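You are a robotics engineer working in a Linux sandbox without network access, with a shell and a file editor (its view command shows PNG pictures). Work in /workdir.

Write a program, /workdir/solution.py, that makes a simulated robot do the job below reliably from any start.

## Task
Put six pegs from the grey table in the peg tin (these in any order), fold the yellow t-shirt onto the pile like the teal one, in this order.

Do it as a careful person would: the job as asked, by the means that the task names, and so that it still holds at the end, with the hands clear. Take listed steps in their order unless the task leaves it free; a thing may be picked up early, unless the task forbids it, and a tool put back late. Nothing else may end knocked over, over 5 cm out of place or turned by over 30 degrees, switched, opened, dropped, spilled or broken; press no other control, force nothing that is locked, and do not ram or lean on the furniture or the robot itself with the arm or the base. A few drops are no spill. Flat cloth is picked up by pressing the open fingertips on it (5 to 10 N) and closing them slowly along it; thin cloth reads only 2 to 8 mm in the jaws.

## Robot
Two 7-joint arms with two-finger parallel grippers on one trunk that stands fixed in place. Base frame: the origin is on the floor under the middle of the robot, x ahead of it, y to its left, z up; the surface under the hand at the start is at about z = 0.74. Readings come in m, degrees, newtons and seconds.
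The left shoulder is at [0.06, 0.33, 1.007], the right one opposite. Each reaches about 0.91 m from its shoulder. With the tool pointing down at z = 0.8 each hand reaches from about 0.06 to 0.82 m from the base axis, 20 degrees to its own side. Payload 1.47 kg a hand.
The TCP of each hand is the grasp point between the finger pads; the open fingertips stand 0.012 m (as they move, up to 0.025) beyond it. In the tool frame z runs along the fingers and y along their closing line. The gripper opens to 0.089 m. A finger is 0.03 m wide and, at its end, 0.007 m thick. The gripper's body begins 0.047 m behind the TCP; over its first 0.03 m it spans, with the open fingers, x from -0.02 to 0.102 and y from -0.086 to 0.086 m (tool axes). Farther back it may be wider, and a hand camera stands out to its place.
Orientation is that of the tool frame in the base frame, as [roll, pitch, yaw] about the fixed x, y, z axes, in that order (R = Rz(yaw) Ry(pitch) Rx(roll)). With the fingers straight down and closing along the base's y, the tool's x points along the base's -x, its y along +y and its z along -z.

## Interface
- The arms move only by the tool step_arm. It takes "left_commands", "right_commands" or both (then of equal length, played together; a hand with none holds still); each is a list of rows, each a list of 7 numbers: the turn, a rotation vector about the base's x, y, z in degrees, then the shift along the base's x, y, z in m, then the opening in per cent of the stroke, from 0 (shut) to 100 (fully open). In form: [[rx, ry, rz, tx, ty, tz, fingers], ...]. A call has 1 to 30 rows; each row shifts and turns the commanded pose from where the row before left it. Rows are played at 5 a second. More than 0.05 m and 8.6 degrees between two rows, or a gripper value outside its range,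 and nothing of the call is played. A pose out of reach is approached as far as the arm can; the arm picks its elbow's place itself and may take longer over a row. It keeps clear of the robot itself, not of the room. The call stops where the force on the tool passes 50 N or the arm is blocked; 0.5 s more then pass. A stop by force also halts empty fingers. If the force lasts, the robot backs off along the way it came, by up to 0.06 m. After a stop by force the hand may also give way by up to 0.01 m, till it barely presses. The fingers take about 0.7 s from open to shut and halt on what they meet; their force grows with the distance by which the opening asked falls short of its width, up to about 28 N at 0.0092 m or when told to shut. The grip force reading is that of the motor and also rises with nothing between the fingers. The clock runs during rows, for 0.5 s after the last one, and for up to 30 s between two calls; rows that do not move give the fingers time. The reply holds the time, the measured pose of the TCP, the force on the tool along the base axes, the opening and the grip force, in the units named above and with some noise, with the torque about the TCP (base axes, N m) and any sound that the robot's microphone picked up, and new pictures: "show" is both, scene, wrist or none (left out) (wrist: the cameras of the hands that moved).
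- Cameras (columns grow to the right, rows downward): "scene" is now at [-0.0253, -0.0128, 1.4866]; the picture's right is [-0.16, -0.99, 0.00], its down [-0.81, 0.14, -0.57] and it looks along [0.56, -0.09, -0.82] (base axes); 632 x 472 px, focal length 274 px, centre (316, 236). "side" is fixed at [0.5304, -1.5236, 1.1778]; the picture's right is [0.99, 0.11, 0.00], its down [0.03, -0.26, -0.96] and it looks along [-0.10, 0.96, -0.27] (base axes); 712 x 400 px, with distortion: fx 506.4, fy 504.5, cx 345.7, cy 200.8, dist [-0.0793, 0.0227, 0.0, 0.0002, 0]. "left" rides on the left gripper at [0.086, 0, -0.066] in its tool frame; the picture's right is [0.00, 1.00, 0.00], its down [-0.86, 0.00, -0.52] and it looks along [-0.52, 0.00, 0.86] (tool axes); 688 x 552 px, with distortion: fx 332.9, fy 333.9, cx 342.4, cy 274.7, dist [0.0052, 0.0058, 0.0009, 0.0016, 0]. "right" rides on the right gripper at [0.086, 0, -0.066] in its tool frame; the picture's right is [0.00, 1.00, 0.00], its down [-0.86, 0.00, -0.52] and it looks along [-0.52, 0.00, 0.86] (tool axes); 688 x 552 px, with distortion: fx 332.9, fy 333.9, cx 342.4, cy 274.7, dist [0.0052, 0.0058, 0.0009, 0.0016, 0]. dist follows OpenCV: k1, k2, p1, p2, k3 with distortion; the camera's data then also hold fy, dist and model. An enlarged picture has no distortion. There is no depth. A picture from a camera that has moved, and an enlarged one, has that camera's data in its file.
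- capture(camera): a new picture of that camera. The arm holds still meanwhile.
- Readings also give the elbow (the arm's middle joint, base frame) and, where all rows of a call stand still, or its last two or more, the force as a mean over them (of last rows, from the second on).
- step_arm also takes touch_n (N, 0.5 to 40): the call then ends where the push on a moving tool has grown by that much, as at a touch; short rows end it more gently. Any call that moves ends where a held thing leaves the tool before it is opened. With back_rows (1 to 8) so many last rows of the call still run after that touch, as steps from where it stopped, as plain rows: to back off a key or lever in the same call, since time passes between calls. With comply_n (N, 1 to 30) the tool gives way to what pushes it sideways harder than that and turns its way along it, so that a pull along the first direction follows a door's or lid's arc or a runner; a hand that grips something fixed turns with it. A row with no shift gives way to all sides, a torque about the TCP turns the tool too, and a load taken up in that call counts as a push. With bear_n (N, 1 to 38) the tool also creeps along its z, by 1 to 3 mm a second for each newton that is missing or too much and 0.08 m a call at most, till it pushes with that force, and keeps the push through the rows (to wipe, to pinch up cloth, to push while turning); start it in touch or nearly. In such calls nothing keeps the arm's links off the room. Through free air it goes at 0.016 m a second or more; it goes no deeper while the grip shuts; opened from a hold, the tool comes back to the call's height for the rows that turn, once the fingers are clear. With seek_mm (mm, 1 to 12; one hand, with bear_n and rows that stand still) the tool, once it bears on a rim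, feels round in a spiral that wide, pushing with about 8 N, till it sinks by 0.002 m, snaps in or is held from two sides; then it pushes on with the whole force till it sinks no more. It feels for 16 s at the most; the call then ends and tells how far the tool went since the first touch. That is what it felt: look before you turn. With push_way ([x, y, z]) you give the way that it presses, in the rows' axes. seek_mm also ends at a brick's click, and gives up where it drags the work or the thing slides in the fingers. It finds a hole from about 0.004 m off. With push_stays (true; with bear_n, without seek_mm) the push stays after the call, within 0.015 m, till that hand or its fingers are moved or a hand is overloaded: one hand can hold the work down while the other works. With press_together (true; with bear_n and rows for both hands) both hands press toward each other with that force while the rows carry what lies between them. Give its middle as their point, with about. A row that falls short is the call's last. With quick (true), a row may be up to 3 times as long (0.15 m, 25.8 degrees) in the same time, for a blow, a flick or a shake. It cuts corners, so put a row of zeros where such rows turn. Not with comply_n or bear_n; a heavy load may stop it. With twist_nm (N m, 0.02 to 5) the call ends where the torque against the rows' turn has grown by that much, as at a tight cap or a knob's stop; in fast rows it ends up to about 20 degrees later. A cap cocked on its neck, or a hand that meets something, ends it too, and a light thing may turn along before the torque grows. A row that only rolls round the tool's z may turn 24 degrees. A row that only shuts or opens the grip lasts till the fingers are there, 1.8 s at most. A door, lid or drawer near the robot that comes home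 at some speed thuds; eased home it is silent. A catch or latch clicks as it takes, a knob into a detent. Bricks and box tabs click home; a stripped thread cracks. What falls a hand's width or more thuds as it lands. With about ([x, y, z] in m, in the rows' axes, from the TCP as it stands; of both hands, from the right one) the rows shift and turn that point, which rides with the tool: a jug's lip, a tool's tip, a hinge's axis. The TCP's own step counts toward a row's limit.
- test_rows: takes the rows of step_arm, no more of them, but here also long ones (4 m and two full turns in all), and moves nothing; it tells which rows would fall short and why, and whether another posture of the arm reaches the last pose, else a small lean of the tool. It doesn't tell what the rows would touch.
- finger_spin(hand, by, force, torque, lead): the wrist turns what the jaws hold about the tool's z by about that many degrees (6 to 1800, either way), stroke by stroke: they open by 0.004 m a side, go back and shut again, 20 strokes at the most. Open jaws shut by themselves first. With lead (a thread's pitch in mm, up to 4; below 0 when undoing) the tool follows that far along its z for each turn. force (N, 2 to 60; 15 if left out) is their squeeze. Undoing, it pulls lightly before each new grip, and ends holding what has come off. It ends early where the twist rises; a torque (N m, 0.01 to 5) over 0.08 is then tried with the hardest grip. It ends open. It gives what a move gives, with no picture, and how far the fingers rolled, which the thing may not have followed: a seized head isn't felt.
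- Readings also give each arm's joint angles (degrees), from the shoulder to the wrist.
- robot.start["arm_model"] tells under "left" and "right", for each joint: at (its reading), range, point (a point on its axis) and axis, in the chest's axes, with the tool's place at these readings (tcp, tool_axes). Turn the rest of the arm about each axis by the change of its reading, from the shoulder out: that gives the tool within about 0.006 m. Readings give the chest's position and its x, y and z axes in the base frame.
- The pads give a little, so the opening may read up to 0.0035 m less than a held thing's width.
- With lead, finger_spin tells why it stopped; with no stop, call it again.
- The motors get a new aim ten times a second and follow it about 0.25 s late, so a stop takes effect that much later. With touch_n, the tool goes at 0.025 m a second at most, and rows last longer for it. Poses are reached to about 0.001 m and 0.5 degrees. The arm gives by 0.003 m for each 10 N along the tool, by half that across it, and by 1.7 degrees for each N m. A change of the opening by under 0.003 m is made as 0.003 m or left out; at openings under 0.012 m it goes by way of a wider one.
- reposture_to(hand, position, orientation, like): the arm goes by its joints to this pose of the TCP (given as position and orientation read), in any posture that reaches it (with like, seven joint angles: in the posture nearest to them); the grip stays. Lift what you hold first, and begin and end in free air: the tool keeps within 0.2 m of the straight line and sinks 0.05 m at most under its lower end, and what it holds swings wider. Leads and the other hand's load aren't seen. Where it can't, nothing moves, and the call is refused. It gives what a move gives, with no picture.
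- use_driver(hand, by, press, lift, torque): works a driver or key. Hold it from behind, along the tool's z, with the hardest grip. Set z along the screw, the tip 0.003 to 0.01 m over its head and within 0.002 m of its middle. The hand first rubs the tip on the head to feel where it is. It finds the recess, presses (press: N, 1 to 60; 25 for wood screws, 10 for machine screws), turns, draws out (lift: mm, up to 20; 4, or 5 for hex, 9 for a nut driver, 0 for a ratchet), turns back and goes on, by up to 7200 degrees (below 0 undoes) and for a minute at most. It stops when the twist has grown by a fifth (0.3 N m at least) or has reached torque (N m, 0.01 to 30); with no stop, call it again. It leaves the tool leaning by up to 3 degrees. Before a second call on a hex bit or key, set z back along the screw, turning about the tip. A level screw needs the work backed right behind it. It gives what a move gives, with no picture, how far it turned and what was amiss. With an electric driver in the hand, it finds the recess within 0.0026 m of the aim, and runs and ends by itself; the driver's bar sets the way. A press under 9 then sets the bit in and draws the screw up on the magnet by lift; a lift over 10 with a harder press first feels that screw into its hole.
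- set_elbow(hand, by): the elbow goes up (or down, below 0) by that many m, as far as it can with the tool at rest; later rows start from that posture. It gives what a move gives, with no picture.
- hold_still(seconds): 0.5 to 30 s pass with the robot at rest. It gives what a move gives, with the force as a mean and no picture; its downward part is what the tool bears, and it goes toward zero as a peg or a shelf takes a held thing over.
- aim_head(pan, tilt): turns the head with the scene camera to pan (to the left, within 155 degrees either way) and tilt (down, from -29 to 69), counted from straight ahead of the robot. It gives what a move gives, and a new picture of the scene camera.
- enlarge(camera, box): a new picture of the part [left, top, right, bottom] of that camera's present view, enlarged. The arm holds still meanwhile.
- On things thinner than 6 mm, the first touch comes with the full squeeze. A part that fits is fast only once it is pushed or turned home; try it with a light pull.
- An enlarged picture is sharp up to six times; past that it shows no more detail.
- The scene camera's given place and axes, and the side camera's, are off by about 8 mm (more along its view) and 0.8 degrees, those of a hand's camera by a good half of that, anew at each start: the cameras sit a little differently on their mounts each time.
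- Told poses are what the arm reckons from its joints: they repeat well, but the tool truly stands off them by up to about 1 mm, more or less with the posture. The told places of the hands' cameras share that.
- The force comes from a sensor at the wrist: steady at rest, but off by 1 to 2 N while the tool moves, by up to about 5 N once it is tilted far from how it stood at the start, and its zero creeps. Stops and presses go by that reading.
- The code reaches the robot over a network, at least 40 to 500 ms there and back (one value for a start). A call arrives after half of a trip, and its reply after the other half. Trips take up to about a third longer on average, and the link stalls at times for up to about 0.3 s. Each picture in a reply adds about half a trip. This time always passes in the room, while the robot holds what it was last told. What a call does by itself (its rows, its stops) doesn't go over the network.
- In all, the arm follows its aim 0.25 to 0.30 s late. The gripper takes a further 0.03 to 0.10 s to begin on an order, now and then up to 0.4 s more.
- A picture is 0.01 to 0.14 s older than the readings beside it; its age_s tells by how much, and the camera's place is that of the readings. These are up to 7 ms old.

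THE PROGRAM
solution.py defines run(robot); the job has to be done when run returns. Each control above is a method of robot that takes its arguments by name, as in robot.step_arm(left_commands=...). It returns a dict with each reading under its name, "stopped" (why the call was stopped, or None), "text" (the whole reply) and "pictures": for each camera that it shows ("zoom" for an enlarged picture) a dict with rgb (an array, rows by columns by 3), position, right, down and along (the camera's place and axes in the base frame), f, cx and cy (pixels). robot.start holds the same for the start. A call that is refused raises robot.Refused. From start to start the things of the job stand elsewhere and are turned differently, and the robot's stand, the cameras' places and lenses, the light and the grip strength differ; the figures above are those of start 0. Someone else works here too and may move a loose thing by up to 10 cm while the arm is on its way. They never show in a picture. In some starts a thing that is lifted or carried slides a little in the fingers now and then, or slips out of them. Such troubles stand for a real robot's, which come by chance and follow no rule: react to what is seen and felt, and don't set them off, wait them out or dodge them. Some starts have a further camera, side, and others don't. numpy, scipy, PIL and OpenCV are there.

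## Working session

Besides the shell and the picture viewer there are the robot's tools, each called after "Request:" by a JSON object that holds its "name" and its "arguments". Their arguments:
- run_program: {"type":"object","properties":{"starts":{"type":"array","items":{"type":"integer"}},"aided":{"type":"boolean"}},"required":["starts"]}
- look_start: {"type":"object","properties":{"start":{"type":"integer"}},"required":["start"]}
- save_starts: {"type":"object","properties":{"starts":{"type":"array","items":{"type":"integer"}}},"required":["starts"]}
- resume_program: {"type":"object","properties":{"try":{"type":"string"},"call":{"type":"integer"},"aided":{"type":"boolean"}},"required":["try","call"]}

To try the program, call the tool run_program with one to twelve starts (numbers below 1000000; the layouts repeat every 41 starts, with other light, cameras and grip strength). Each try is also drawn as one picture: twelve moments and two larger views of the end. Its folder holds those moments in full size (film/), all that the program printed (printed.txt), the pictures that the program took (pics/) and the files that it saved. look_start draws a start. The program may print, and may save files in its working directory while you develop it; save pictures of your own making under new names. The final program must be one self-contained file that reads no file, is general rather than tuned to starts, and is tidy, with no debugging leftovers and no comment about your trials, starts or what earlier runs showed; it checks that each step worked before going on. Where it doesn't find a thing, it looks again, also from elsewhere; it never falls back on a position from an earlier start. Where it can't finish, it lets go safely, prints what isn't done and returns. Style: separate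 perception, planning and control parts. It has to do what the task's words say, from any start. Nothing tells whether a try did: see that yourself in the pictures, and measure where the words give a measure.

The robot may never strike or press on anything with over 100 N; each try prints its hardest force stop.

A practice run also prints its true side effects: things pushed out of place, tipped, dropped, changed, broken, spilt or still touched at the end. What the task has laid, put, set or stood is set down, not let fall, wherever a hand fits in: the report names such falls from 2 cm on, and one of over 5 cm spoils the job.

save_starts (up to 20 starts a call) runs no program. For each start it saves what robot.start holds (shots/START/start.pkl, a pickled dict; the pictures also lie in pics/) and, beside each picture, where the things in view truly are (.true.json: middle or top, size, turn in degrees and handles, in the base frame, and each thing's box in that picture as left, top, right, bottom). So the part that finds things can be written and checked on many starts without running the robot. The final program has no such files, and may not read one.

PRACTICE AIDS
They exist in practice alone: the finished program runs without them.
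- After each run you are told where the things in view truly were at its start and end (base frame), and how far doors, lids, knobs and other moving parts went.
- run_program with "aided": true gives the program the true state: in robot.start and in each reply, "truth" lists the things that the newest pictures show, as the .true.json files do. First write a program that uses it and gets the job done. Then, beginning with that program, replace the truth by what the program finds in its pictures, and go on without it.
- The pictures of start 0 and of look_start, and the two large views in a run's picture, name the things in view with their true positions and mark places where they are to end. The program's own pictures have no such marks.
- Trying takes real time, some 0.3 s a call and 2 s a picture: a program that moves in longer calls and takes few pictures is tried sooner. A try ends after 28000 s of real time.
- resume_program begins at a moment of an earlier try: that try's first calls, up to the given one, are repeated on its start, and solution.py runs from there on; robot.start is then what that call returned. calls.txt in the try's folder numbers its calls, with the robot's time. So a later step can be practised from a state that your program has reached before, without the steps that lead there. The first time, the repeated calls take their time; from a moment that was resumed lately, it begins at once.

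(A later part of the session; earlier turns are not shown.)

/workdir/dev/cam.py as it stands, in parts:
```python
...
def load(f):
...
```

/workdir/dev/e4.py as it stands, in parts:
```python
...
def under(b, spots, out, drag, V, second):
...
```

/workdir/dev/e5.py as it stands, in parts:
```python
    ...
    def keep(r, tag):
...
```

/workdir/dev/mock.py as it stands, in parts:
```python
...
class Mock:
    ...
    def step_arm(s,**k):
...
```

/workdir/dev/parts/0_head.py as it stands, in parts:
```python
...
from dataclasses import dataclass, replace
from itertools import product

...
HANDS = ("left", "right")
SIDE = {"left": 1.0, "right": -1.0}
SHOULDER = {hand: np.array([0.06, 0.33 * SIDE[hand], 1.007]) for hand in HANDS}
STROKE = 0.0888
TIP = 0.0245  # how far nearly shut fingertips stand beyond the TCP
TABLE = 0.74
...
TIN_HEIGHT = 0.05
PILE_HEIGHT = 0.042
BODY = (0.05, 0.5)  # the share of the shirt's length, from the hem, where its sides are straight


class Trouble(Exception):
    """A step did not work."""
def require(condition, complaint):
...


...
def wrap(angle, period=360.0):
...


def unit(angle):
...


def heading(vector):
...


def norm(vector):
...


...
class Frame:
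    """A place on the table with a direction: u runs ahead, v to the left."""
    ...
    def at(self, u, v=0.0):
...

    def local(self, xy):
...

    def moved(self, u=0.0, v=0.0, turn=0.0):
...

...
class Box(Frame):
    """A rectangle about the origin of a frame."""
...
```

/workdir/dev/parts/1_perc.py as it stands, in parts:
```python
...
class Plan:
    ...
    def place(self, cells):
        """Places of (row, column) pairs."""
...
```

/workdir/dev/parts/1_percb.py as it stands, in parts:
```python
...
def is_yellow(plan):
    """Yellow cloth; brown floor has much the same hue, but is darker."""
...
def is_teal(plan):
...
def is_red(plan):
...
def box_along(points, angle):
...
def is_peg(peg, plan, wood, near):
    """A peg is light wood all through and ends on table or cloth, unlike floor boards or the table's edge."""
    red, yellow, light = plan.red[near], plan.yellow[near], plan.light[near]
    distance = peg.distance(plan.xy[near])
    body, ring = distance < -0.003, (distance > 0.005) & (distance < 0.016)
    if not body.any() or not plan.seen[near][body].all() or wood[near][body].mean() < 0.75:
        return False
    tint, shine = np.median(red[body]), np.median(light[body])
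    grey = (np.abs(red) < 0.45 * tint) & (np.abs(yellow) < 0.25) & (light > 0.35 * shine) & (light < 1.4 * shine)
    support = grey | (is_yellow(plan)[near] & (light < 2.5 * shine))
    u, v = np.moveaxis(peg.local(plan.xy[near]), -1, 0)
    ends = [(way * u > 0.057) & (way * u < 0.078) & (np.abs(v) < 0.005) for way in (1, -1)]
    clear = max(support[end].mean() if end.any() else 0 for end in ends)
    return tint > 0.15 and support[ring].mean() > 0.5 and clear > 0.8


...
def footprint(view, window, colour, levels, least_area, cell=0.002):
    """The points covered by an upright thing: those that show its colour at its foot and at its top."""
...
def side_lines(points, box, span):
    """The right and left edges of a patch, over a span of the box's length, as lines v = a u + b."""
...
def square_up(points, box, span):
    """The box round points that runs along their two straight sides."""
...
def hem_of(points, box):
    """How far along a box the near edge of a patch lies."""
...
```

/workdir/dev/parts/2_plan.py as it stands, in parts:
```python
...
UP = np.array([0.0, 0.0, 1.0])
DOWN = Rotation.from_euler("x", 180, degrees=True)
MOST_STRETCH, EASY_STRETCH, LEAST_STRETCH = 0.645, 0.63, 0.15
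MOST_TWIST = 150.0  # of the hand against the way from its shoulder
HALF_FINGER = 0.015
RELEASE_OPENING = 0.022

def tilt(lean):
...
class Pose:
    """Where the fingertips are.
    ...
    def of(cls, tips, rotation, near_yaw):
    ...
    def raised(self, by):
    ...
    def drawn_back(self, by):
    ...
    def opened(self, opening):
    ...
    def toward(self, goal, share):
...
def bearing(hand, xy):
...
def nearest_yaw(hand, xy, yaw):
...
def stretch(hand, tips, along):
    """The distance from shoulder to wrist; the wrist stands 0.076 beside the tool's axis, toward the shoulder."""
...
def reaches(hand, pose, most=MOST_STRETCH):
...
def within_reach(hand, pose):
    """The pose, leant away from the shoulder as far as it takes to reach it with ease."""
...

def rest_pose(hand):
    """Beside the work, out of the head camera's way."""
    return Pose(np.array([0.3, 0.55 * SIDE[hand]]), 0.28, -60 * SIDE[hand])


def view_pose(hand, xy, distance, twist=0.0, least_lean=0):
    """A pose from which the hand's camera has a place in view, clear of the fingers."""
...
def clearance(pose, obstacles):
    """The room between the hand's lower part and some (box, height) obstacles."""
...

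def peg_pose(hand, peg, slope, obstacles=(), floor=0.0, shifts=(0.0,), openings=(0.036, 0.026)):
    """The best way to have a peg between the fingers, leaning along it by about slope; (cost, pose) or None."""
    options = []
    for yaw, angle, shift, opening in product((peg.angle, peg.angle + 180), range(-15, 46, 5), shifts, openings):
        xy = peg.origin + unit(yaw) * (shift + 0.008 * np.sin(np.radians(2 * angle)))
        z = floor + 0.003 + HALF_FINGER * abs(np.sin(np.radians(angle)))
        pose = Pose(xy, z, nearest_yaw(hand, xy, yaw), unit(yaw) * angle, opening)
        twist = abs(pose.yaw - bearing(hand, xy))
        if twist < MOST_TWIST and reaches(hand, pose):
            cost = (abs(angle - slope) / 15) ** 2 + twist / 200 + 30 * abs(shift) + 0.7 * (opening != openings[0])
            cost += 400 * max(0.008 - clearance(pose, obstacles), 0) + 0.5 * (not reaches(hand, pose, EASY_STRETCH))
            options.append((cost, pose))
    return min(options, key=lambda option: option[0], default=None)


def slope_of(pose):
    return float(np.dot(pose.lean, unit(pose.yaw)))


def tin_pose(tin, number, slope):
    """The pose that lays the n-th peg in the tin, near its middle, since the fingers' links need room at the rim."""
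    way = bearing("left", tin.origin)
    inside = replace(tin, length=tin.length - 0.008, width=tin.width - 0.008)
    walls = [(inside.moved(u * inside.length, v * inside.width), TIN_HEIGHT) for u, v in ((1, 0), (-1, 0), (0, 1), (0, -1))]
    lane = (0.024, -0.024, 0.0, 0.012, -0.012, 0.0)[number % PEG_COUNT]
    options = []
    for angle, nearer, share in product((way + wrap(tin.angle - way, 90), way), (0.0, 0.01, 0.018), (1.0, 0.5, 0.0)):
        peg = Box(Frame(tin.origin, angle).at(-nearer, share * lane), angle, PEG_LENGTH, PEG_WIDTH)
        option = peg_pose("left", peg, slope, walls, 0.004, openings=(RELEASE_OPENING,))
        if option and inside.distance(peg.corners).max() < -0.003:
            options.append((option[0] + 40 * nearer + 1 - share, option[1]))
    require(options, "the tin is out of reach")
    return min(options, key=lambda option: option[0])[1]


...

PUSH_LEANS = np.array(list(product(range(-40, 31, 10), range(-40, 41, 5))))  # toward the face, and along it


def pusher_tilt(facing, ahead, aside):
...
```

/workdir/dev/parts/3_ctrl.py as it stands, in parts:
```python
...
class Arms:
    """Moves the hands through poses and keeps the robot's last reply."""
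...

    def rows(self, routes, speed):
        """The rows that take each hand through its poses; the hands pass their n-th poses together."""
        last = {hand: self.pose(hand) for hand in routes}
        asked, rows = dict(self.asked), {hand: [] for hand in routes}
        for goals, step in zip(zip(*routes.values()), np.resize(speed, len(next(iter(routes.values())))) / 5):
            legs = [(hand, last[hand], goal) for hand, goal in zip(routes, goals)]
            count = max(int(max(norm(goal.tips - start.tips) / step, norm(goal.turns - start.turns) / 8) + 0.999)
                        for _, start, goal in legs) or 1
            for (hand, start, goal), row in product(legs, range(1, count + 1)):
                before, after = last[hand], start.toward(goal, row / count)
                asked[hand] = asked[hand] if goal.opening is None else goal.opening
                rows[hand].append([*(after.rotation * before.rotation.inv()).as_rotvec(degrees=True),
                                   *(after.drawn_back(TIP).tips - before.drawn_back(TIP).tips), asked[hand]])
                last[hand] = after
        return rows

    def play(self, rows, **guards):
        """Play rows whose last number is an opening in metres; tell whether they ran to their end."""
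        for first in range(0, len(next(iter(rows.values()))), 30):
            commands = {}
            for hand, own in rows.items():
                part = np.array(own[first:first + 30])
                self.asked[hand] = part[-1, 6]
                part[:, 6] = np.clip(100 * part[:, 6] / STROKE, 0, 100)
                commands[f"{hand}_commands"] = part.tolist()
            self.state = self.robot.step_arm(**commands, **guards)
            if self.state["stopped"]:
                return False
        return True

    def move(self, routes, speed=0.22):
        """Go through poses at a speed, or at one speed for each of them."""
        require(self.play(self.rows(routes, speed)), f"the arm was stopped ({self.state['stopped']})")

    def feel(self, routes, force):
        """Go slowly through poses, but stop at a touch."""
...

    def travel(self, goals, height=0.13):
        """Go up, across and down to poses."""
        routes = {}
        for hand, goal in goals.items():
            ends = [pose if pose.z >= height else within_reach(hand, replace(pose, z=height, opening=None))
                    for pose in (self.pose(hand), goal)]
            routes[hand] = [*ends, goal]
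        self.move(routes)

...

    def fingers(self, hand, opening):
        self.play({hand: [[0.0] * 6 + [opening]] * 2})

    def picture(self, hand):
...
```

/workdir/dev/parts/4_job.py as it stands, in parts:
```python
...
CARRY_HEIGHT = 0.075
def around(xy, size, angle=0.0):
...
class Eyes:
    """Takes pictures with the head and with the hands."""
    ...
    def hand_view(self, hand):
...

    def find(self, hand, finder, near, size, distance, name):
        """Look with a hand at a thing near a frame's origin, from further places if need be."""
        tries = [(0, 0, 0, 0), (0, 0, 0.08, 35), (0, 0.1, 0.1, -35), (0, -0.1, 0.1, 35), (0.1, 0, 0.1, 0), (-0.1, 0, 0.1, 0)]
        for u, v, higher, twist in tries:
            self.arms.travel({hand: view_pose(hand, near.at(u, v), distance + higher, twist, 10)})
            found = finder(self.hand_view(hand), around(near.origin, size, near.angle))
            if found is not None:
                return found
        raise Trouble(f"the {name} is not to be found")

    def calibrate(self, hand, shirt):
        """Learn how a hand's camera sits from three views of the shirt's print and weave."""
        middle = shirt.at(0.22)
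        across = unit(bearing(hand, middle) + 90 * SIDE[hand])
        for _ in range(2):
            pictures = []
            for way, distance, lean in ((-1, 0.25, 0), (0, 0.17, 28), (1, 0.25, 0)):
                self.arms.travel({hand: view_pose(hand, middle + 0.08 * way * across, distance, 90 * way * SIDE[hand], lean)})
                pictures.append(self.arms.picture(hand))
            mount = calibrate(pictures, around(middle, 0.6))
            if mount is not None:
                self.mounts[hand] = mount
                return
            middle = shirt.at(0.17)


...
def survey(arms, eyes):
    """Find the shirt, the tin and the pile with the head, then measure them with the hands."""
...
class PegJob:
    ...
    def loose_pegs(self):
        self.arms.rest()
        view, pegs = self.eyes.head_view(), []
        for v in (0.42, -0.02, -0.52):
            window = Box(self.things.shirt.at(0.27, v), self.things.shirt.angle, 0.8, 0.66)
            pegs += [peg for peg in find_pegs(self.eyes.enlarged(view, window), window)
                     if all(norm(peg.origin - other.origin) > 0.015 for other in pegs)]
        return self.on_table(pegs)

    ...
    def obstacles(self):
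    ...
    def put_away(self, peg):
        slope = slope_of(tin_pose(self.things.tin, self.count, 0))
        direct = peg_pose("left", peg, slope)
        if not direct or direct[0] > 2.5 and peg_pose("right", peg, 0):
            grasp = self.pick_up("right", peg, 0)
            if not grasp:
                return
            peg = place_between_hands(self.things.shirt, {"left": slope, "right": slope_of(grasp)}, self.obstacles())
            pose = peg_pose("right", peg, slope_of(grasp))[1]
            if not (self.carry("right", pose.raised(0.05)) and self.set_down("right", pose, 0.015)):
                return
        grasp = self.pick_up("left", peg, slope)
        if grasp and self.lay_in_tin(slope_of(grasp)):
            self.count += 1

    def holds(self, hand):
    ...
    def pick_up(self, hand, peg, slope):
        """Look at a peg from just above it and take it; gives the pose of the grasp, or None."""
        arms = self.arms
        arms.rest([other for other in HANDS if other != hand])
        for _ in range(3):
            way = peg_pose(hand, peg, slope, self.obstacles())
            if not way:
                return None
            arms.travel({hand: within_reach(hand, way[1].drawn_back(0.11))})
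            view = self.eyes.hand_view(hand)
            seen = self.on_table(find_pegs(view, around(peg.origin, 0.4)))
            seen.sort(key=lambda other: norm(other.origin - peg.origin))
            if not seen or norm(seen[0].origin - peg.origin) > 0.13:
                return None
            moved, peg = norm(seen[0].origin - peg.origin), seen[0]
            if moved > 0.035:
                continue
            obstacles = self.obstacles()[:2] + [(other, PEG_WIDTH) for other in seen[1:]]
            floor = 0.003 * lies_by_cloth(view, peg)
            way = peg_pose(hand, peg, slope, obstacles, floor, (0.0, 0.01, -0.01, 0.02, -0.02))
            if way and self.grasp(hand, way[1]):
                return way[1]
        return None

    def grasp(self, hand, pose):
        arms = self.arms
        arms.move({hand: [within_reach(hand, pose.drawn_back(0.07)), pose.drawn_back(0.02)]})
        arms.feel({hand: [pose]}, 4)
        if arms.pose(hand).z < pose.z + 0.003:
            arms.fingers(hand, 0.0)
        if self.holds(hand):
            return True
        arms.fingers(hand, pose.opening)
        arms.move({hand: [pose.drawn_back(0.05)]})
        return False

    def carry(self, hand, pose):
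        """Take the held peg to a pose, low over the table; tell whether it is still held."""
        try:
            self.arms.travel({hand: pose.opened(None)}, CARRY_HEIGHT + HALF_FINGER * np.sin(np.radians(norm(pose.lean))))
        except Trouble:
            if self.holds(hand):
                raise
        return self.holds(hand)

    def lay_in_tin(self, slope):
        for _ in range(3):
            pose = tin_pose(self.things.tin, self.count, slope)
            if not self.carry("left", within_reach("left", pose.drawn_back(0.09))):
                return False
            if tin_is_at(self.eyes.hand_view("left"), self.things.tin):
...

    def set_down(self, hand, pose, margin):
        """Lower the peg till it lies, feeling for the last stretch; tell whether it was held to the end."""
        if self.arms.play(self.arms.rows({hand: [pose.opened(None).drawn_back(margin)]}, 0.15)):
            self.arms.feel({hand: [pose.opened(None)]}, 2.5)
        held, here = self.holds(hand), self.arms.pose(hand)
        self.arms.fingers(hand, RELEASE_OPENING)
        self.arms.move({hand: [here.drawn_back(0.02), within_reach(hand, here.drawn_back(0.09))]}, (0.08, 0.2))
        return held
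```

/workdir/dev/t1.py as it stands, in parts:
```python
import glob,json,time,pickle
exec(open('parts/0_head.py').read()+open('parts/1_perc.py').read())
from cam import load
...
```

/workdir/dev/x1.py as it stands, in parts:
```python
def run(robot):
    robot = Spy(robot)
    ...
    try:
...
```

View /workdir/dev/m0.png

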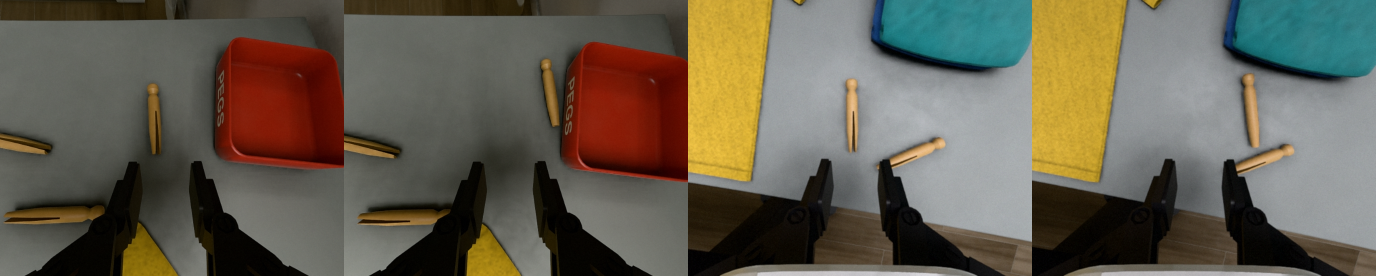

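```bash
cd /workdir/dev; python3 - <<'E'
def sub(f,*pairs):
    s=open(f).read()
    for a,b in pairs:
        assert a in s,(f,a); s=s.replace(a,b)
    open(f,'w').write(s)
def cut(f,a,b,new):
    s=open(f).read(); i=s.index(a); j=s.index(b,i) if b else len(s)
    open(f,'w').write(s[:i]+new+s[j:])
sub('parts/1_percb.py',
 ("support = grey | (is_yellow(plan)[near] & (light < 2.5 * shine))","support = grey | (is_yellow(plan)[near] & (light < 2.5 * shine)) | is_red(plan)[near] | is_teal(plan)[near]"),
 ("ends on table or cloth,","ends on table, cloth or tin,"))
open('parts/1_percb.py','a').write('''

def find_packet(view, window):
    """The folded yellow shirt on the pile."""
    points = footprint(view, window, is_yellow, (PILE_HEIGHT + 0.012, PILE_HEIGHT + 0.02), 0.02, 0.001)
    return None if points is None else square_up(points, box_along(points, window.angle), (0.1, 0.7))
''')
cut('parts/2_plan.py','def peg_pose(','def slope_of','''def peg_pose(hand, peg, slope, obstacles=(), floor=0.0, shifts=(0.0,), openings=(0.036, 0.026), skew=0):
    """The best way to have a peg between the fingers, leaning along it by about slope; (cost, pose) or None.

    Fingers that come down askew turn the peg as they shut.
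    """
    options = []
    for end, angle, shift, opening in product((0, 180), range(-15, 46, 5), shifts, openings):
        yaw = peg.angle + end + skew
        xy = peg.origin + unit(yaw - skew) * shift + unit(yaw) * 0.008 * np.sin(np.radians(2 * angle))
        pose = Pose(xy, floor + 0.0025 + corner_drop(angle), nearest_yaw(hand, xy, yaw), unit(yaw) * angle, opening)
        twist = abs(pose.yaw - bearing(hand, xy))
        if twist < MOST_TWIST and reaches(hand, pose):
            cost = (abs(angle - slope) / 15) ** 2 + twist / 200 + 30 * abs(shift) + 0.7 * (opening != openings[0])
            cost += 400 * max(0.008 - clearance(pose, obstacles), 0) + 0.5 * (not reaches(hand, pose, EASY_STRETCH))
            options.append((cost, pose))
    return min(options, key=lambda option: option[0], default=None)


def grasp_pose(hand, peg, slope, obstacles, floor=0.0):
    """The best grasp of a peg, askew if no square one is within reach and clear; (cost, pose) or None."""
    shifts = (0.0, 0.01, -0.01, 0.02, -0.02)
    options = [peg_pose(hand, peg, slope, obstacles, floor, shifts)]
    if not options[0] or options[0][0] > 5:
        askew = [peg_pose(hand, peg, slope, obstacles, floor, shifts, (0.04 + abs(skew) / 2000,), skew)
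                 for skew in (25, -25, 45, -45)]
        options += [(cost + 3, pose) for cost, pose in filter(None, askew)]
    return min(filter(None, options), key=lambda option: option[0], default=None)


''')
sub('parts/2_plan.py',
 ("HALF_FINGER = 0.015\n","HALF_FINGER = 0.0135\n"),
 ("def rest_pose(hand):",'''def corner_drop(lean):
    """How much lower than its middle the corner of a leaning fingertip is."""
    return HALF_FINGER * abs(np.sin(np.radians(lean)))


def rest_pose(hand):'''),
 ("[(inside.moved(u * inside.length, v * inside.width), TIN_HEIGHT) for u, v in ((1, 0), (-1, 0), (0, 1), (0, -1))]","[(inside.moved(*(way * inside.size)), TIN_HEIGHT) for way in np.array([(1, 0), (-1, 0), (0, 1), (0, -1)])]"),
 ('''    way = bearing("left", tin.origin)
    inside''','''    radial = bearing("left", tin.origin)
    inside'''),("product((way + wrap(tin.angle - way, 90), way),","product((radial + wrap(tin.angle - radial, 90), radial),"))
cut('parts/2_plan.py','\n\nPUSH_LEANS',None,'''

SHIRT_WIDTH, FOLDED_WIDTH = 0.333, 0.18
HEM_PINCH, WAIST_PINCH, SHOULDER_PINCH = 0.035, 0.205, 0.39  # from the hem
PINCH_SPAN = 0.12  # between the hands at the waist

# Paths of the pinched line in a side fold, as (outward shift, height, speed). The shirt is peeled up inward till
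# its side hangs free; as the line sinks and goes back out, the side is drawn in under the shirt.
PEEL_PATHS = {
    "hem": ((-0.025, 0.035), (-0.1, 0.1), (-0.105, 0.105), (-0.105, 0.105), (-0.082, 0.08)),
    "shoulder": ((-0.025, 0.035), (-0.1, 0.1), (-0.159, 0.165), (-0.123, 0.125), (-0.082, 0.08)),
}
SIDE_FOLD_SPEEDS = (0.22, 0.22, 0.22, 0.15, 0.15, 0.125, 0.125, 0.1)

# The path on which the doubled shirt is laid, as (distance from the pile's near edge, height over the pile).
LAY_PATH = ((0.255, 0.26), (0.25, 0.215), (0.17, 0.14), (0.08, 0.06), (0.04, 0.022), (0.023, 0.014))
LAY_SPEEDS = (0.15, 0.18, 0.18, 0.125, 0.1)


def side_fold_route(line, side, drag, end, way, lean):
    """The poses of the hand at one end of a side fold's line, from the pinch on."""
    path = ((0.0, 0.003), *PEEL_PATHS[end], (0.3 * drag - 0.045, 0.042), (0.7 * drag - 0.022, 0.019), (drag - 0.01, 0.009))
    pinch = line.moved(HEM_PINCH if end == "hem" else SHOULDER_PINCH)
    offset = unit(way) * 0.006 * np.sin(np.radians(2 * lean))
    return [Pose(pinch.at(0, side * shift) + offset, z + corner_drop(lean), way, unit(way) * lean) for shift, z in path]


def side_folds(line, side, drag):
    """Ways of folding one side under along a line, as routes for both hands, the most upright first.

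    The hand at the shoulder leans for reach, the one at the hem to make room for the other arm.
    """
    options = []
    for far, near in (HANDS, HANDS[::-1]):
        ways = {far: bearing(far, line.at(SHOULDER_PINCH)), near: np.clip(bearing(near, line.at(HEM_PINCH)), -55, 55)}
        choices = {}
        for hand, end in ((far, "shoulder"), (near, "hem")):
            choices[hand] = []
            for lean, share in product(range(0, 46, 5), (0.0, 0.5, 1.0)):
                way = line.angle + share * (ways[hand] - line.angle)
                route = side_fold_route(line, side, drag, end, way, lean)
                if all(reaches(hand, pose, MOST_STRETCH - 0.004) for pose in route) and (end == "shoulder" or share == (lean > 0)):
                    choices[hand].append((lean + abs(way - line.angle) / 3, route))
        for cost, route in choices[near][::2] if choices[far] else ():
            far_cost, far_route = min(choices[far], key=lambda choice: choice[0])
            options.append((cost + 2 * far_cost, {near: route, far: far_route}))
    return [routes for _, routes in sorted(options, key=lambda option: option[0])]


def lay_points(pile, u):
    """Where the hands are when the doubled shirt hangs at a distance from the pile's near edge."""
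    return {hand: pile.at(u - PILE_SIZE[0] / 2, SIDE[hand] * PINCH_SPAN / 2) for hand in HANDS}


def half_fold(strip, pile, spread):
    """Routes that pinch the strip's waist, lift it double and lay it on the pile; the wrists lean apart by spread."""
    routes = {}
    for hand in HANDS:
        last = lay_points(pile, LAY_PATH[-1][0])[hand]
        excess = max(SIDE[hand] * (pile.angle - bearing(hand, last)) + 90 - MOST_TWIST, 0)
        yaw = strip.angle + SIDE[hand] * (90 - excess / 2)
        pinch = Pose(strip.at(WAIST_PINCH, SIDE[hand] * PINCH_SPAN / 2), 0.005, yaw, -unit(yaw) * spread)
        route = [pinch, pinch.raised(0.04), replace(pinch, xy=pinch.xy + 0.1 * strip.ahead, z=0.26)]
        route.append(replace(route[-1], z=PILE_HEIGHT + LAY_PATH[0][1]))
        for u, z in LAY_PATH:
            route.append(Pose(lay_points(pile, u)[hand], PILE_HEIGHT + 0.002 + z, pile.angle + SIDE[hand] * (90 - excess),
                              -SIDE[hand] * pile.left * spread))
        routes[hand] = [pinch] + [within_reach(hand, pose) for pose in route[1:]]
    return routes


def lay_reach(pile, places):
    """How far the left hand has to reach to lay the shirt on the pile, were the pile at these places."""
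    return np.linalg.norm(places + lay_points(pile, LAY_PATH[0][0])["left"] - pile.origin - SHOULDER["left"][:2], axis=-1)


PUSH_DEPTHS = {0: 0.108, 90: 0.089, 180: 0.118, -90: 0.089}  # from the pile's middle to the face behind each way
MOST_SLANT = 33


def pusher_tilt(facing, ahead, aside):
    return tilt(unit(facing + 90) * aside) * tilt(unit(facing) * ahead)


@dataclass(frozen=True)
class Push:
    """A straight push on a face of the pile with the edges of both fingers, leaning toward the face and along it."""
    contact: np.ndarray
    shift: np.ndarray
    facing: float
    ahead: float
    aside: float
    opening: float

    def pose(self, share, gap=0.0):
        ahead, aside = np.radians([self.ahead, self.aside])
        back = HALF_FINGER + gap + 0.018 * max(-np.tan(ahead), 0)
        xy = Frame(self.contact + share * self.shift, self.facing).at(-back, 0.012 * np.tan(aside))
        z = 0.004 + corner_drop(self.ahead) + (self.opening / 2 + 0.007) * abs(np.sin(aside))
        z -= 0.011 * np.cos(ahead) * (self.opening / STROKE) ** 3  # wide open fingers are shorter
        yaws = [nearest_yaw("right", self.contact, self.facing + turn) for turn in (0, 180)]
        yaw = yaws[bool(abs(yaws[0] - bearing("right", self.contact)) > 120)]
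        rotation = pusher_tilt(self.facing, self.ahead, self.aside) * Rotation.from_euler("z", yaw, degrees=True) * DOWN
        return Pose.of(np.array([*xy, TABLE + z]), rotation, yaw).opened(self.opening)


def plan_push(pile, places, penalties, angle, laden, keep_clear=None):
    """The first push on the cheapest way that takes the pile by some of the places to one with a low penalty.

    The fingers are turned a little toward the angle that the pile is to keep. With a shirt on the pile they lean
    well forward, so that only their tips touch.
    """
    places = np.vstack([pile.origin, places])
    shifts = places - places[:, None]
    lengths = np.linalg.norm(shifts, axis=-1)
    ways = np.degrees(np.arctan2(shifts[..., 1], shifts[..., 0]))
    leans = np.array(list(product((20, 30) if laden else range(-20, 31, 10), (0, 5, -5, 10, -10, 20, -20, 30, -30, 40, -40))))
    lean_costs = np.abs(leans[:, 0] - 10) / 40 + np.abs(leans[:, 1]) / (5 if laden else 15)
    costs, choices = np.zeros_like(lengths), np.zeros((*lengths.shape, 2), int)
    for face, depth in PUSH_DEPTHS.items():
        facing = pile.angle + face
        slants = np.radians(wrap(ways - facing))
        rows, columns = np.nonzero((np.abs(slants) < np.radians(MOST_SLANT)) & (lengths > 0.004))
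        slant = slants[rows, columns]
        tips = places[rows] + Frame(np.zeros(2), facing).at(np.full_like(slant, -depth - HALF_FINGER), -depth * np.tan(slant))
        alongs = np.array([pusher_tilt(facing, *lean).apply(-UP) for lean in leans])
        fits = np.ones((len(rows), len(leans)), bool)
        for xy in (tips - 0.028 * unit(facing), tips + shifts[rows, columns]):
            distance = stretch("right", np.insert(xy, 2, TABLE + 0.01, axis=1)[:, None], alongs)
            fits &= (distance > LEAST_STRETCH + 0.01) & (distance < MOST_STRETCH - 0.006)
            if keep_clear:
                fits &= keep_clear.distance(xy)[:, None] > 0.05
        effort = np.where(fits, lean_costs, np.inf)
        costs[rows, columns] = 0.12 + lengths[rows, columns] * (1 + effort.min(axis=1) + 2 * slant ** 2)
        choices[rows, columns] = np.column_stack([np.full_like(rows, face), effort.argmin(axis=1)])
    totals, previous = dijkstra(costs, indices=0, return_predecessors=True)
    step = 1 + np.argmin(totals[1:] + penalties)
    if not np.isfinite(totals[step] + penalties[step - 1]):
        return None
    while previous[step]:
        step = previous[step]
    face, lean = choices[0, step]
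    ahead, aside = leans[lean]
    facing, depth = pile.angle + face, PUSH_DEPTHS[face]
    offset = -depth * np.tan(np.radians(ways[0, step] - facing))
    room = PILE_SIZE[int(face % 180 == 0)] - 2 * abs(offset) - 0.036
    opening = np.clip(min(0.01 / max(abs(np.sin(np.radians(aside))), 0.01) - 0.007, room), 0.013, STROKE)
    longest = 0.07 if opening < 0.04 else 0.12 if abs(offset) > 0.025 else 0.22
    return Push(Frame(pile.origin, facing).at(-depth, offset), shifts[0, step] * min(1, longest / lengths[0, step]),
                facing + np.clip(wrap(angle - pile.angle), -5, 5), ahead, aside, opening)


def pile_places(pile, home, strip):
    """Places for the pile's middle on the bare table between the strip and the pile's own place."""
    corners = strip.local(pile.corners) - strip.local(pile.origin)
    nearest, leftmost = -0.015 - corners[:, 0].min(), -FOLDED_WIDTH / 2 - 0.025 - corners[:, 1].max()
    u, v = strip.local(home.origin)
    grid = np.meshgrid(np.arange(nearest, u + 0.04, 0.02), np.arange(leftmost, v - 0.07, -0.02))
    return strip.at(*grid).reshape(-1, 2)
''')
sub('parts/0_head.py',("PILE_HEIGHT = 0.042\n","PILE_HEIGHT = 0.042\nPILE_SIZE = (0.229, 0.189)\n"))

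cut('parts/3_ctrl.py','    def rows(','    def play(','''    def rows(self, routes, speed, turn=8):
        """The rows that take each hand through its poses; the hands pass their n-th poses together."""
        last = {hand: self.pose(hand) for hand in routes}
        asked, rows = dict(self.asked), {hand: [] for hand in routes}
        for goals, step in zip(zip(*routes.values()), cycle(np.atleast_1d(speed) / 5)):
            legs = [(hand, last[hand], goal) for hand, goal in zip(routes, goals)]
            count = max(int(max(norm(goal.tips - start.tips) / step, norm(goal.turns - start.turns) / turn) + 0.999)
                        for _, start, goal in legs) or 1
            for (hand, start, goal), row in product(legs, range(1, count + 1)):
                before, after = last[hand], start.toward(goal, row / count)
                asked[hand] = asked[hand] if goal.opening is None else goal.opening
                rows[hand].append([*(after.rotation * before.rotation.inv()).as_rotvec(degrees=True),
                                   *(after.drawn_back(TIP).tips - before.drawn_back(TIP).tips), asked[hand]])
                last[hand] = after
        return rows

    @staticmethod
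    def commands(rows):
        """Rows whose last number is an opening in metres, as the robot takes them."""
        return {f"{hand}_commands": [[*map(float, row[:6]), float(np.clip(100 * row[6] / STROKE, 0, 100))] for row in own]
                for hand, own in rows.items()}

''')
cut('parts/3_ctrl.py','    def play(','    def move(','''    def play(self, rows, **guards):
        """Play rows and tell whether they ran to their end."""
        for first in range(0, len(next(iter(rows.values()))), 30):
            part = {hand: own[first:first + 30] for hand, own in rows.items()}
            self.asked.update({hand: own[-1][6] for hand, own in part.items()})
            self.state = self.robot.step_arm(**self.commands(part), **guards)
            if self.state["stopped"]:
                return False
        return True

''')
cut('parts/3_ctrl.py','    def travel(','    def fingers(','''    def way_to(self, hand, goal, height=0.13):
        """The route up, across and down to a pose."""
        ends = [pose if pose.z >= height else within_reach(hand, replace(pose, z=height))
                for pose in (self.pose(hand), goal)]
        return [*ends, goal]

    def travel(self, goals, height=0.13):
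        """Go to poses in free air; an arm that runs into a joint's end gets there in a fresh posture."""
        self.move({hand: self.way_to(hand, goal, height) for hand, goal in goals.items()})
        for hand, goal in goals.items():
            if not self.is_at(hand, goal) or self.is_cramped(hand):
                self.untwist(hand, goal)

    def is_at(self, hand, goal):
        here = self.pose(hand)
        return norm(here.tips - goal.tips) < 0.008 and (here.rotation * goal.rotation.inv()).magnitude() < 0.07

    def is_cramped(self, hand, limit=160):
        return np.abs(self.state[f"{hand}_joint angles"][0:5:2]).max() > limit

    def untwist(self, hand, goal):
        """Go to a pose from above, with the elbow up and the joints near the middle of their ranges."""
        here, above = (within_reach(hand, replace(pose, z=max(pose.z, 0.22))) for pose in (self.pose(hand), goal))
        if not self.is_at(hand, here):
            self.move({hand: [here]})
        way = bearing(hand, above.xy)
        try:
            self.state = self.robot.reposture_to(
                hand=hand, position=above.drawn_back(TIP).tips.tolist(),
                orientation=above.rotation.as_euler("xyz", degrees=True).tolist(),
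                like=[-SIDE[hand] * way, 10, 0, 100, 0, 60, float(SIDE[hand] * wrap(above.yaw - way))])
        except self.robot.Refused:
            self.move({hand: [above]})
        self.move({hand: [goal]})

    def can_follow(self, routes):
        """Whether the hands can travel to the starts of routes and follow them."""
        whole = {hand: self.way_to(hand, route[0])[:2] + list(route) for hand, route in routes.items()}
        return "fall short" not in self.robot.test_rows(**self.commands(self.rows(whole, 1.5, 50)))["text"]

    def rest(self, hands=HANDS):
        away = {hand: rest_pose(hand) for hand in hands if not self.is_at(hand, rest_pose(hand))}
        if away:
            self.travel(away)
        for hand in away:
            if self.is_cramped(hand, 25):
                self.untwist(hand, rest_pose(hand))

''')
sub('parts/3_ctrl.py',('''        return np.abs(self.state[f"{hand}_joint angles"][0:5:2]).max() > limit''','''        return np.abs(self.state[f"{hand}_joint angles"][0:5:2]).max() > limit'''),("self.is_cramped(hand, 25)",'abs(self.state[f"{hand}_joint angles"][2]) > 20'),("def is_cramped(self, hand, limit=160)","def is_cramped(self, hand)"),(".max() > limit",".max() > 160"))
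open('parts/3_ctrl.py','a').write('''
    def pinch(self, poses, opening):
        """Press the open fingertips on cloth and shut them slowly along it."""
        for force in (8, 10, 10):
            self.move({hand: [within_reach(hand, pose.raised(0.03)).opened(opening), pose.raised(0.009), pose]
                       for hand, pose in poses.items()}, (0.2, 0.1, 0.05))
            require(all(self.is_at(hand, pose) for hand, pose in poses.items()), "the hands did not get to the shirt")
            shares = (1, 1, 0.75, 0.5, 0.25, 0, 0, 0)
            rows = [[0, 0, 0, 0.0002 * (-1) ** row, 0, 0, share * opening] for row, share in enumerate(shares)]
            self.play(dict.fromkeys(poses, rows), bear_n=force)
            poses = {hand: pose for hand, pose in poses.items() if not self.holds_cloth(hand)}
            if not poses:
                return
        raise Trouble("the shirt could not be pinched")

    def holds_cloth(self, hand):
        return self.asked[hand] == 0 and self.opening(hand) > 0.0015

    def release_cloth(self, poses, away):
        """Open the fingers a little and draw them off the cloth."""
        self.move({hand: [pose.raised(0.001).opened(0.027), pose.raised(0.002), pose.raised(0.003),
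                          within_reach(hand, replace(pose, xy=pose.xy + away, z=pose.z + 0.04))]
                   for hand, pose in poses.items()})

    def let_go(self):
        """Set down whatever is held and take the hands out of the way."""
        holding = {hand: self.pose(hand) for hand in HANDS if self.asked[hand] == 0}
        if holding:
            self.feel({hand: [replace(pose, z=0.012 + corner_drop(norm(pose.lean)))] for hand, pose in holding.items()}, 4)
            self.release_cloth({hand: self.pose(hand) for hand in holding}, 0)
        self.rest()
''')
sub('parts/0_head.py',("from itertools import product","from itertools import cycle, product"))
J='parts/4_job.py'
cut(J,'    def find(','    def calibrate(','''    def find(self, hand, finder, near, size, distance, name, square=False):
        """Look with a hand at a thing near a frame's origin, from further places if need be."""
        for u, v, higher, twist in ((0, 0, 0, 0), (0, 0, 0.08, 20), (0, 0.1, 0.1, -30), (0, -0.1, 0.1, 30), (0.1, 0, 0.1, 0),
                                    (-0.1, 0, 0.1, 0)):
            xy = near.at(u, v)
            twist += square * (near.angle - bearing(hand, xy))
            pose = view_pose(hand, xy, distance + higher, twist, 10)
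            self.arms.travel({hand: pose.opened(STROKE) if self.arms.asked[hand] else pose})
            found = finder(self.hand_view(hand), around(near.origin, size, near.angle))
            if found is not None:
                return found
        raise Trouble(f"the {name} is not to be found")

''')
sub(J,("if all(norm(peg.origin - other.origin) > 0.015 for other in pegs)]","if all(other.distance(peg.origin) > 0.003 for other in pegs)]"),
('''        direct = peg_pose("left", peg, slope)
        if not direct or direct[0] > 2.5 and peg_pose("right", peg, 0):
''','''        direct, other = grasp_pose("left", peg, slope, ()), grasp_pose("right", peg, 0, ())
        if other and (not direct or direct[0] > other[0] + 2):
'''),
("way = peg_pose(hand, peg, slope, self.obstacles())","way = grasp_pose(hand, peg, slope, self.obstacles())"),
("way = peg_pose(hand, peg, slope, obstacles, floor, (0.0, 0.01, -0.01, 0.02, -0.02))","way = grasp_pose(hand, peg, slope, obstacles, floor)"),
('''[within_reach(hand, pose.drawn_back(0.07)), pose.drawn_back(0.02)]''','''[within_reach(hand, pose.raised(0.06)), pose.raised(0.018)]'''),
("arms.move({hand: [pose.drawn_back(0.05)]})","arms.move({hand: [within_reach(hand, pose.raised(0.06))]})"),
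("CARRY_HEIGHT + HALF_FINGER * np.sin(np.radians(norm(pose.lean)))","CARRY_HEIGHT + corner_drop(norm(pose.lean))"),
('''within_reach("left", pose.drawn_back(0.09))):''','''within_reach("left", pose.raised(CARRY_HEIGHT))):'''),
)
cut(J,'    def set_down(',None,'''    def set_down(self, hand, pose, margin):
        """Lower the peg till it lies, feeling for the last stretch; tell whether it was held to the end."""
        arms = self.arms
        if arms.play(arms.rows({hand: [pose.opened(None).raised(margin)]}, 0.15)):
            arms.feel({hand: [pose.opened(None)]}, 2.5)
        held, here = self.holds(hand), arms.pose(hand)
        require(not held or here.z < pose.z + margin + 0.003, "a peg could not be set down")
        arms.fingers(hand, RELEASE_OPENING)
        arms.move({hand: [here.raised(0.015), within_reach(hand, replace(here, z=0.1))]}, (0.08, 0.2))
        return held


class ShirtJob:
    """Folds both sides of the shirt under, doubles it and lays it on the pile.

    The last step takes both hands, so the pile is slid to where the left one reaches it and then slid back.
    """

    def __init__(self, arms, eyes, things):
        self.arms, self.eyes, self.things = arms, eyes, things

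    def run(self):
        strip = self.fold_sides()
        self.arms.rest(["left"])
        home = self.look_at_pile(self.things.pile)
        pile = self.fetch_pile(home, strip)
        self.fold_onto(pile, strip)
        packet = self.look_at_packet(pile)
        self.return_pile(pile, packet, home, strip)

    def look(self, finder, shirt):
        """Look at the whole shirt with the nearer hand while the other one keeps out of the picture."""
        hand, other = HANDS if shirt.origin[1] > 0 else HANDS[::-1]
        self.arms.rest([other])
        return self.eyes.find(hand, finder, shirt.moved(0.22), 0.75, 0.4, "shirt", square=True)

    def look_at_pile(self, near):
        return self.eyes.find("right", find_pile, near, 0.55, 0.27, "pile")

    def look_at_packet(self, near):
        return self.eyes.find("right", find_packet, near, 0.5, 0.3, "folded shirt", square=True)

    def fold_sides(self):
        """Make a strip of the shirt; gives the frame at the middle of its hem."""
        shirt = self.look(find_shirt, self.things.shirt)
        self.fold_side(shirt.moved(v=FOLDED_WIDTH / 2), 1, 0.02)
        shirt = shirt_by_right_side(self.look(find_cloth, shirt), shirt)
        self.fold_side(shirt.moved(v=-FOLDED_WIDTH / 2), -1, 0.0)
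        return strip_frame(self.look(find_cloth, shirt), shirt)

    def first_that_works(self, options):
        """The first set of routes that the arms can follow from where they are, or else from rest."""
        for _ in range(2):
            for routes in options:
                if self.arms.can_follow(routes):
                    return routes
            self.arms.rest()
        raise Trouble("the arms cannot make the fold")

    def take_hold(self, routes, opening):
        self.arms.travel({hand: within_reach(hand, route[0].raised(0.05)).opened(opening) for hand, route in routes.items()})
        self.arms.pinch({hand: route[0] for hand, route in routes.items()}, opening)

    def fold_side(self, line, side, drag):
        routes = self.first_that_works(side_folds(line, side, drag))
        self.take_hold(routes, 0.036)
        self.arms.move({hand: route[1:] for hand, route in routes.items()}, SIDE_FOLD_SPEEDS)
        self.arms.release_cloth({hand: route[-1].raised(0.003) for hand, route in routes.items()}, 0.015 * side * line.left)

    def fold_onto(self, pile, strip):
        routes = self.first_that_works([half_fold(strip, pile, spread) for spread in (8, 13, 18)])
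        self.take_hold(routes, 0.048)
        self.arms.move({hand: route[1:5] for hand, route in routes.items()})
        self.arms.move({hand: route[5:] for hand, route in routes.items()}, LAY_SPEEDS)
        self.arms.release_cloth({hand: route[-1] for hand, route in routes.items()}, -0.02 * pile.ahead)
        self.arms.travel({hand: self.arms.pose(hand).raised(0.1) for hand in HANDS})
        self.arms.rest(["left"])

    def push(self, push):
        start, end = push.pose(0, 0.028), push.pose(1, 0.015).raised(0.008)
        self.arms.travel({"right": within_reach("right", start.drawn_back(0.11))}, 0.15)
        self.arms.move({"right": [within_reach("right", start.drawn_back(0.02)), start, push.pose(0, 0.002), push.pose(1)]},
                       (0.2, 0.1, 0.07, 0.07))
        self.arms.move({"right": [end, within_reach("right", end.drawn_back(0.11))]}, (0.1, 0.2))

    def fetch_pile(self, home, strip):
        pile, cloth = home, Box(strip.at(0.22), strip.angle, 0.45, FOLDED_WIDTH)
        for _ in range(12):
            places = pile_places(pile, home, strip)
            reach = lay_reach(pile, places)
            enough = max(reach.min() + 0.005, 0.785)
            if lay_reach(pile, pile.origin) < enough + 0.02:
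                return pile
            push = plan_push(pile, places, np.where(reach < enough, 0, np.inf), home.angle, False, cloth)
            require(push, "the pile cannot be brought within reach of both hands")
            self.push(push)
            pile = self.look_at_pile(replace(pile, origin=pile.origin + push.shift))
        raise Trouble("the pile does not come within reach of both hands")

    def return_pile(self, pile, packet, home, strip):
        """Slide the pile home; it is hidden now, but the shirt rides on it and shows where it is."""
        offset, turn = packet.local(pile.origin), pile.angle - packet.angle
        for _ in range(10):
            if norm(pile.origin - home.origin) < 0.015:
                return
            near_home = home.at(*np.meshgrid(*[(0, -0.008, 0.008, -0.016, 0.016)] * 2)).reshape(-1, 2)
            places = np.vstack([near_home, pile_places(pile, home, strip)])
            miss = np.linalg.norm(places - home.origin, axis=1)
            push = plan_push(pile, places, np.where(miss < norm(pile.origin - home.origin) - 0.006, 12 * miss, np.inf), home.angle, True)
            if not push:
                break
            self.push(push)
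            packet = self.look_at_packet(replace(packet, origin=packet.origin + push.shift))
            pile = packet.moved(*offset, turn)
        require(norm(pile.origin - home.origin) < 0.035, "the pile is not back in its place")


def do_job(robot):
    arms = Arms(robot)
    eyes = Eyes(robot, arms)
    to_do = {"put the pegs in the tin": PegJob, "fold the shirt onto the pile": ShirtJob}
    try:
        things = survey(arms, eyes)
        for name, job in list(to_do.items()):
            job(arms, eyes, things).run()
            del to_do[name]
    except (Trouble, robot.Refused) as trouble:
        print(f"Not done: {', '.join(to_do)}; {trouble}.")
    try:
        arms.let_go()
    except (Trouble, robot.Refused) as trouble:
        print(f"The hands are not clear: {trouble}.")
''')
sub(J,("def do_job(robot):","def run(robot):"))
open('parts/1_percb.py','a').write('''

def shirt_by_right_side(points, near):
    """The frame of a shirt whose left side is folded under, from its hem and its right side."""
    right = side_lines(points, box_along(points, near.angle), BODY)[0]
    box = box_along(points, near.angle + np.degrees(np.arctan(right[0])))
    right = side_lines(points, box, BODY)[0]
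    return Frame(box.at(hem_of(points, box), right[1] + SHIRT_WIDTH / 2), box.angle)


def strip_frame(points, near):
    """The frame of a shirt with both sides folded under."""
    span = (0.1, 0.8)
    box = square_up(points, box_along(points, near.angle), span)
    right, left = side_lines(points, box, span)
    return Frame(box.at(hem_of(points, box), (left[1] + right[1]) / 2), box.angle)
''')
sub('parts/2_plan.py',("SHIRT_WIDTH, FOLDED_WIDTH = 0.333, 0.18\n",""),("as (outward shift, height, speed)","as (outward shift, height)"))
sub('parts/0_head.py',("PILE_HEIGHT = 0.042\n","SHIRT_WIDTH, FOLDED_WIDTH = 0.333, 0.18\nPILE_HEIGHT = 0.042\n"))
E
cat > t8.py <<'E'
# offline check of the fold and push planning on all layouts
import glob,json,time,sys
for f in sorted(glob.glob('/workdir/dev/parts/*.py')): exec(open(f).read())
L=json.load(open('layouts.json'))
class A:
    def __getattr__(s,n): return lambda *a,**k: None
t0=time.time()
for k,T in L.items():
    if sys.argv[1:] and k not in sys.argv[1:]: continue
    sh=Frame(np.array(T['shirt'][:2]),T['shirt'][2]).moved(-.232); out=[k]
    for line,side,drag in ((sh.moved(v=.09),1,.02),(sh.moved(v=-.067),-1,0)):
        o=side_folds(line,side,drag)
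        if not o: out.append('NOFOLD'); continue
        (n,rn),(f,rf)=o[0].items(); out.append('%s%d/%d'%(f[0],norm(rf[0].lean),rf[0].yaw))
    strip=sh.moved(v=.023); home=Box(np.array(T['teal'][:2]),T['teal'][2],.214,.177)
    j=ShirtJob(A(),A(),None); cur=[home]
    def push(p):
        out.append('%d:%.0f(%d,%d,s%d)'%(round(wrap(p.facing-home.angle)/90),100*norm(p.shift),p.ahead,p.aside,wrap(heading(p.shift)-p.facing))+'!'*(not all(reaches('right',q) for q in (p.pose(0,.028),p.pose(1)))))
    j.push=push; j.look_at_pile=j.look_at_packet=lambda n:n
    try:
        pile=j.fetch_pile(home,strip); r=half_fold(strip,pile,8)
        out.append('| %.2f l%d e%d y%d|'%(lay_reach(pile,pile.origin),max(norm(p.lean) for p in r['left']),norm(r['left'][-1].lean),r['left'][0].yaw)+'!'*(not all(reaches(h,p) for h in HANDS for p in r[h])))
        j.return_pile(pile,pile,home,strip)
    except Trouble as e: out.append(str(e))
    print(*out)
print(time.time()-t0)
E
python3 t8.py 0 8 12 15 20 21 22 23 26 28 37 38 40
```

```text
0 r15/0 r20/0 -2:10(-20,0,s9) 1:12(10,0,s17) 1:12(10,0,s17) | 0.79 l33 e8 y90| 0:14(20,0,s-12) -1:19(20,0,s9)
8 r20/11 r25/0 1:20(0,0,s15) -2:12(0,0,s-11) | 0.79 l32 e8 y89| -1:18(20,0,s10) 0:12(20,0,s-15) 0:2(20,0,s-15)
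12 r35/11 r35/0 1:7(-20,-40,s5)! 1:7(-20,-20,s15) 1:10(-20,-10,s20) -2:12(-20,0,s-20) | 0.82 l37 e8 y81| -1:12(20,0,s32) -1:12(20,0,s32) -1:8(20,0,s32)
15 l20/-11 l20/0 1:14(0,0,s4) | 0.77 l27 e7 y80| -1:14(20,0,s4)
20 l40/-7 l39/-12 -1:7(-10,30,s-27) 1:12(10,-5,s31) -2:12(-20,0,s-16)! -2:8(0,0,s-16) | 0.81 l37 e7 y90| 0:12(20,0,s-18) 0:12(20,0,s-18) 0:6(20,0,s-18)
21 l0/0 l0/0 | 0.79 l32 e7 y90|
22 l35/0 l30/-10 1:7(10,-20,s22) 1:12(0,-5,s21) 1:8(10,0,s21) | 0.78 l31 e8 y90| -1:12(20,0,s21) -1:12(20,0,s21) -1:3(20,0,s21)
23 r40/25 r45/0 1:21(10,-10,s9) -2:16(-20,0,s-7) | 0.80 l33 e8 y90| -1:20(20,0,s11) 0:16(20,0,s-10)
26 r40/25 r45/0 1:22(0,-10,s14) -2:16(-20,0,s0)! | 0.80 l33 e8 y90| -1:18(20,0,s12) 0:18(20,0,s-11)
28 r0/0 r5/0 1:20(10,0,s3) | 0.78 l29 e8 y75| -1:20(20,0,s3)
37 l35/-9 l30/-14 1:12(10,0,s30) -2:19(-10,0,s-11) | 0.80 l33 e7 y90| 0:7(20,0,s-29) 0:7(20,0,s-29) 0:7(20,0,s-29) 0:7(20,0,s-29)
38 r35/26 r40/-1 1:22(-20,0,s7) | 0.79 l31 e8 y76| -1:22(20,0,s7)
40 l0/0 l0/0 1:9(10,0,s15) | 0.78 l30 e7 y88| -1:9(20,0,s15)
11.359239339828491
```

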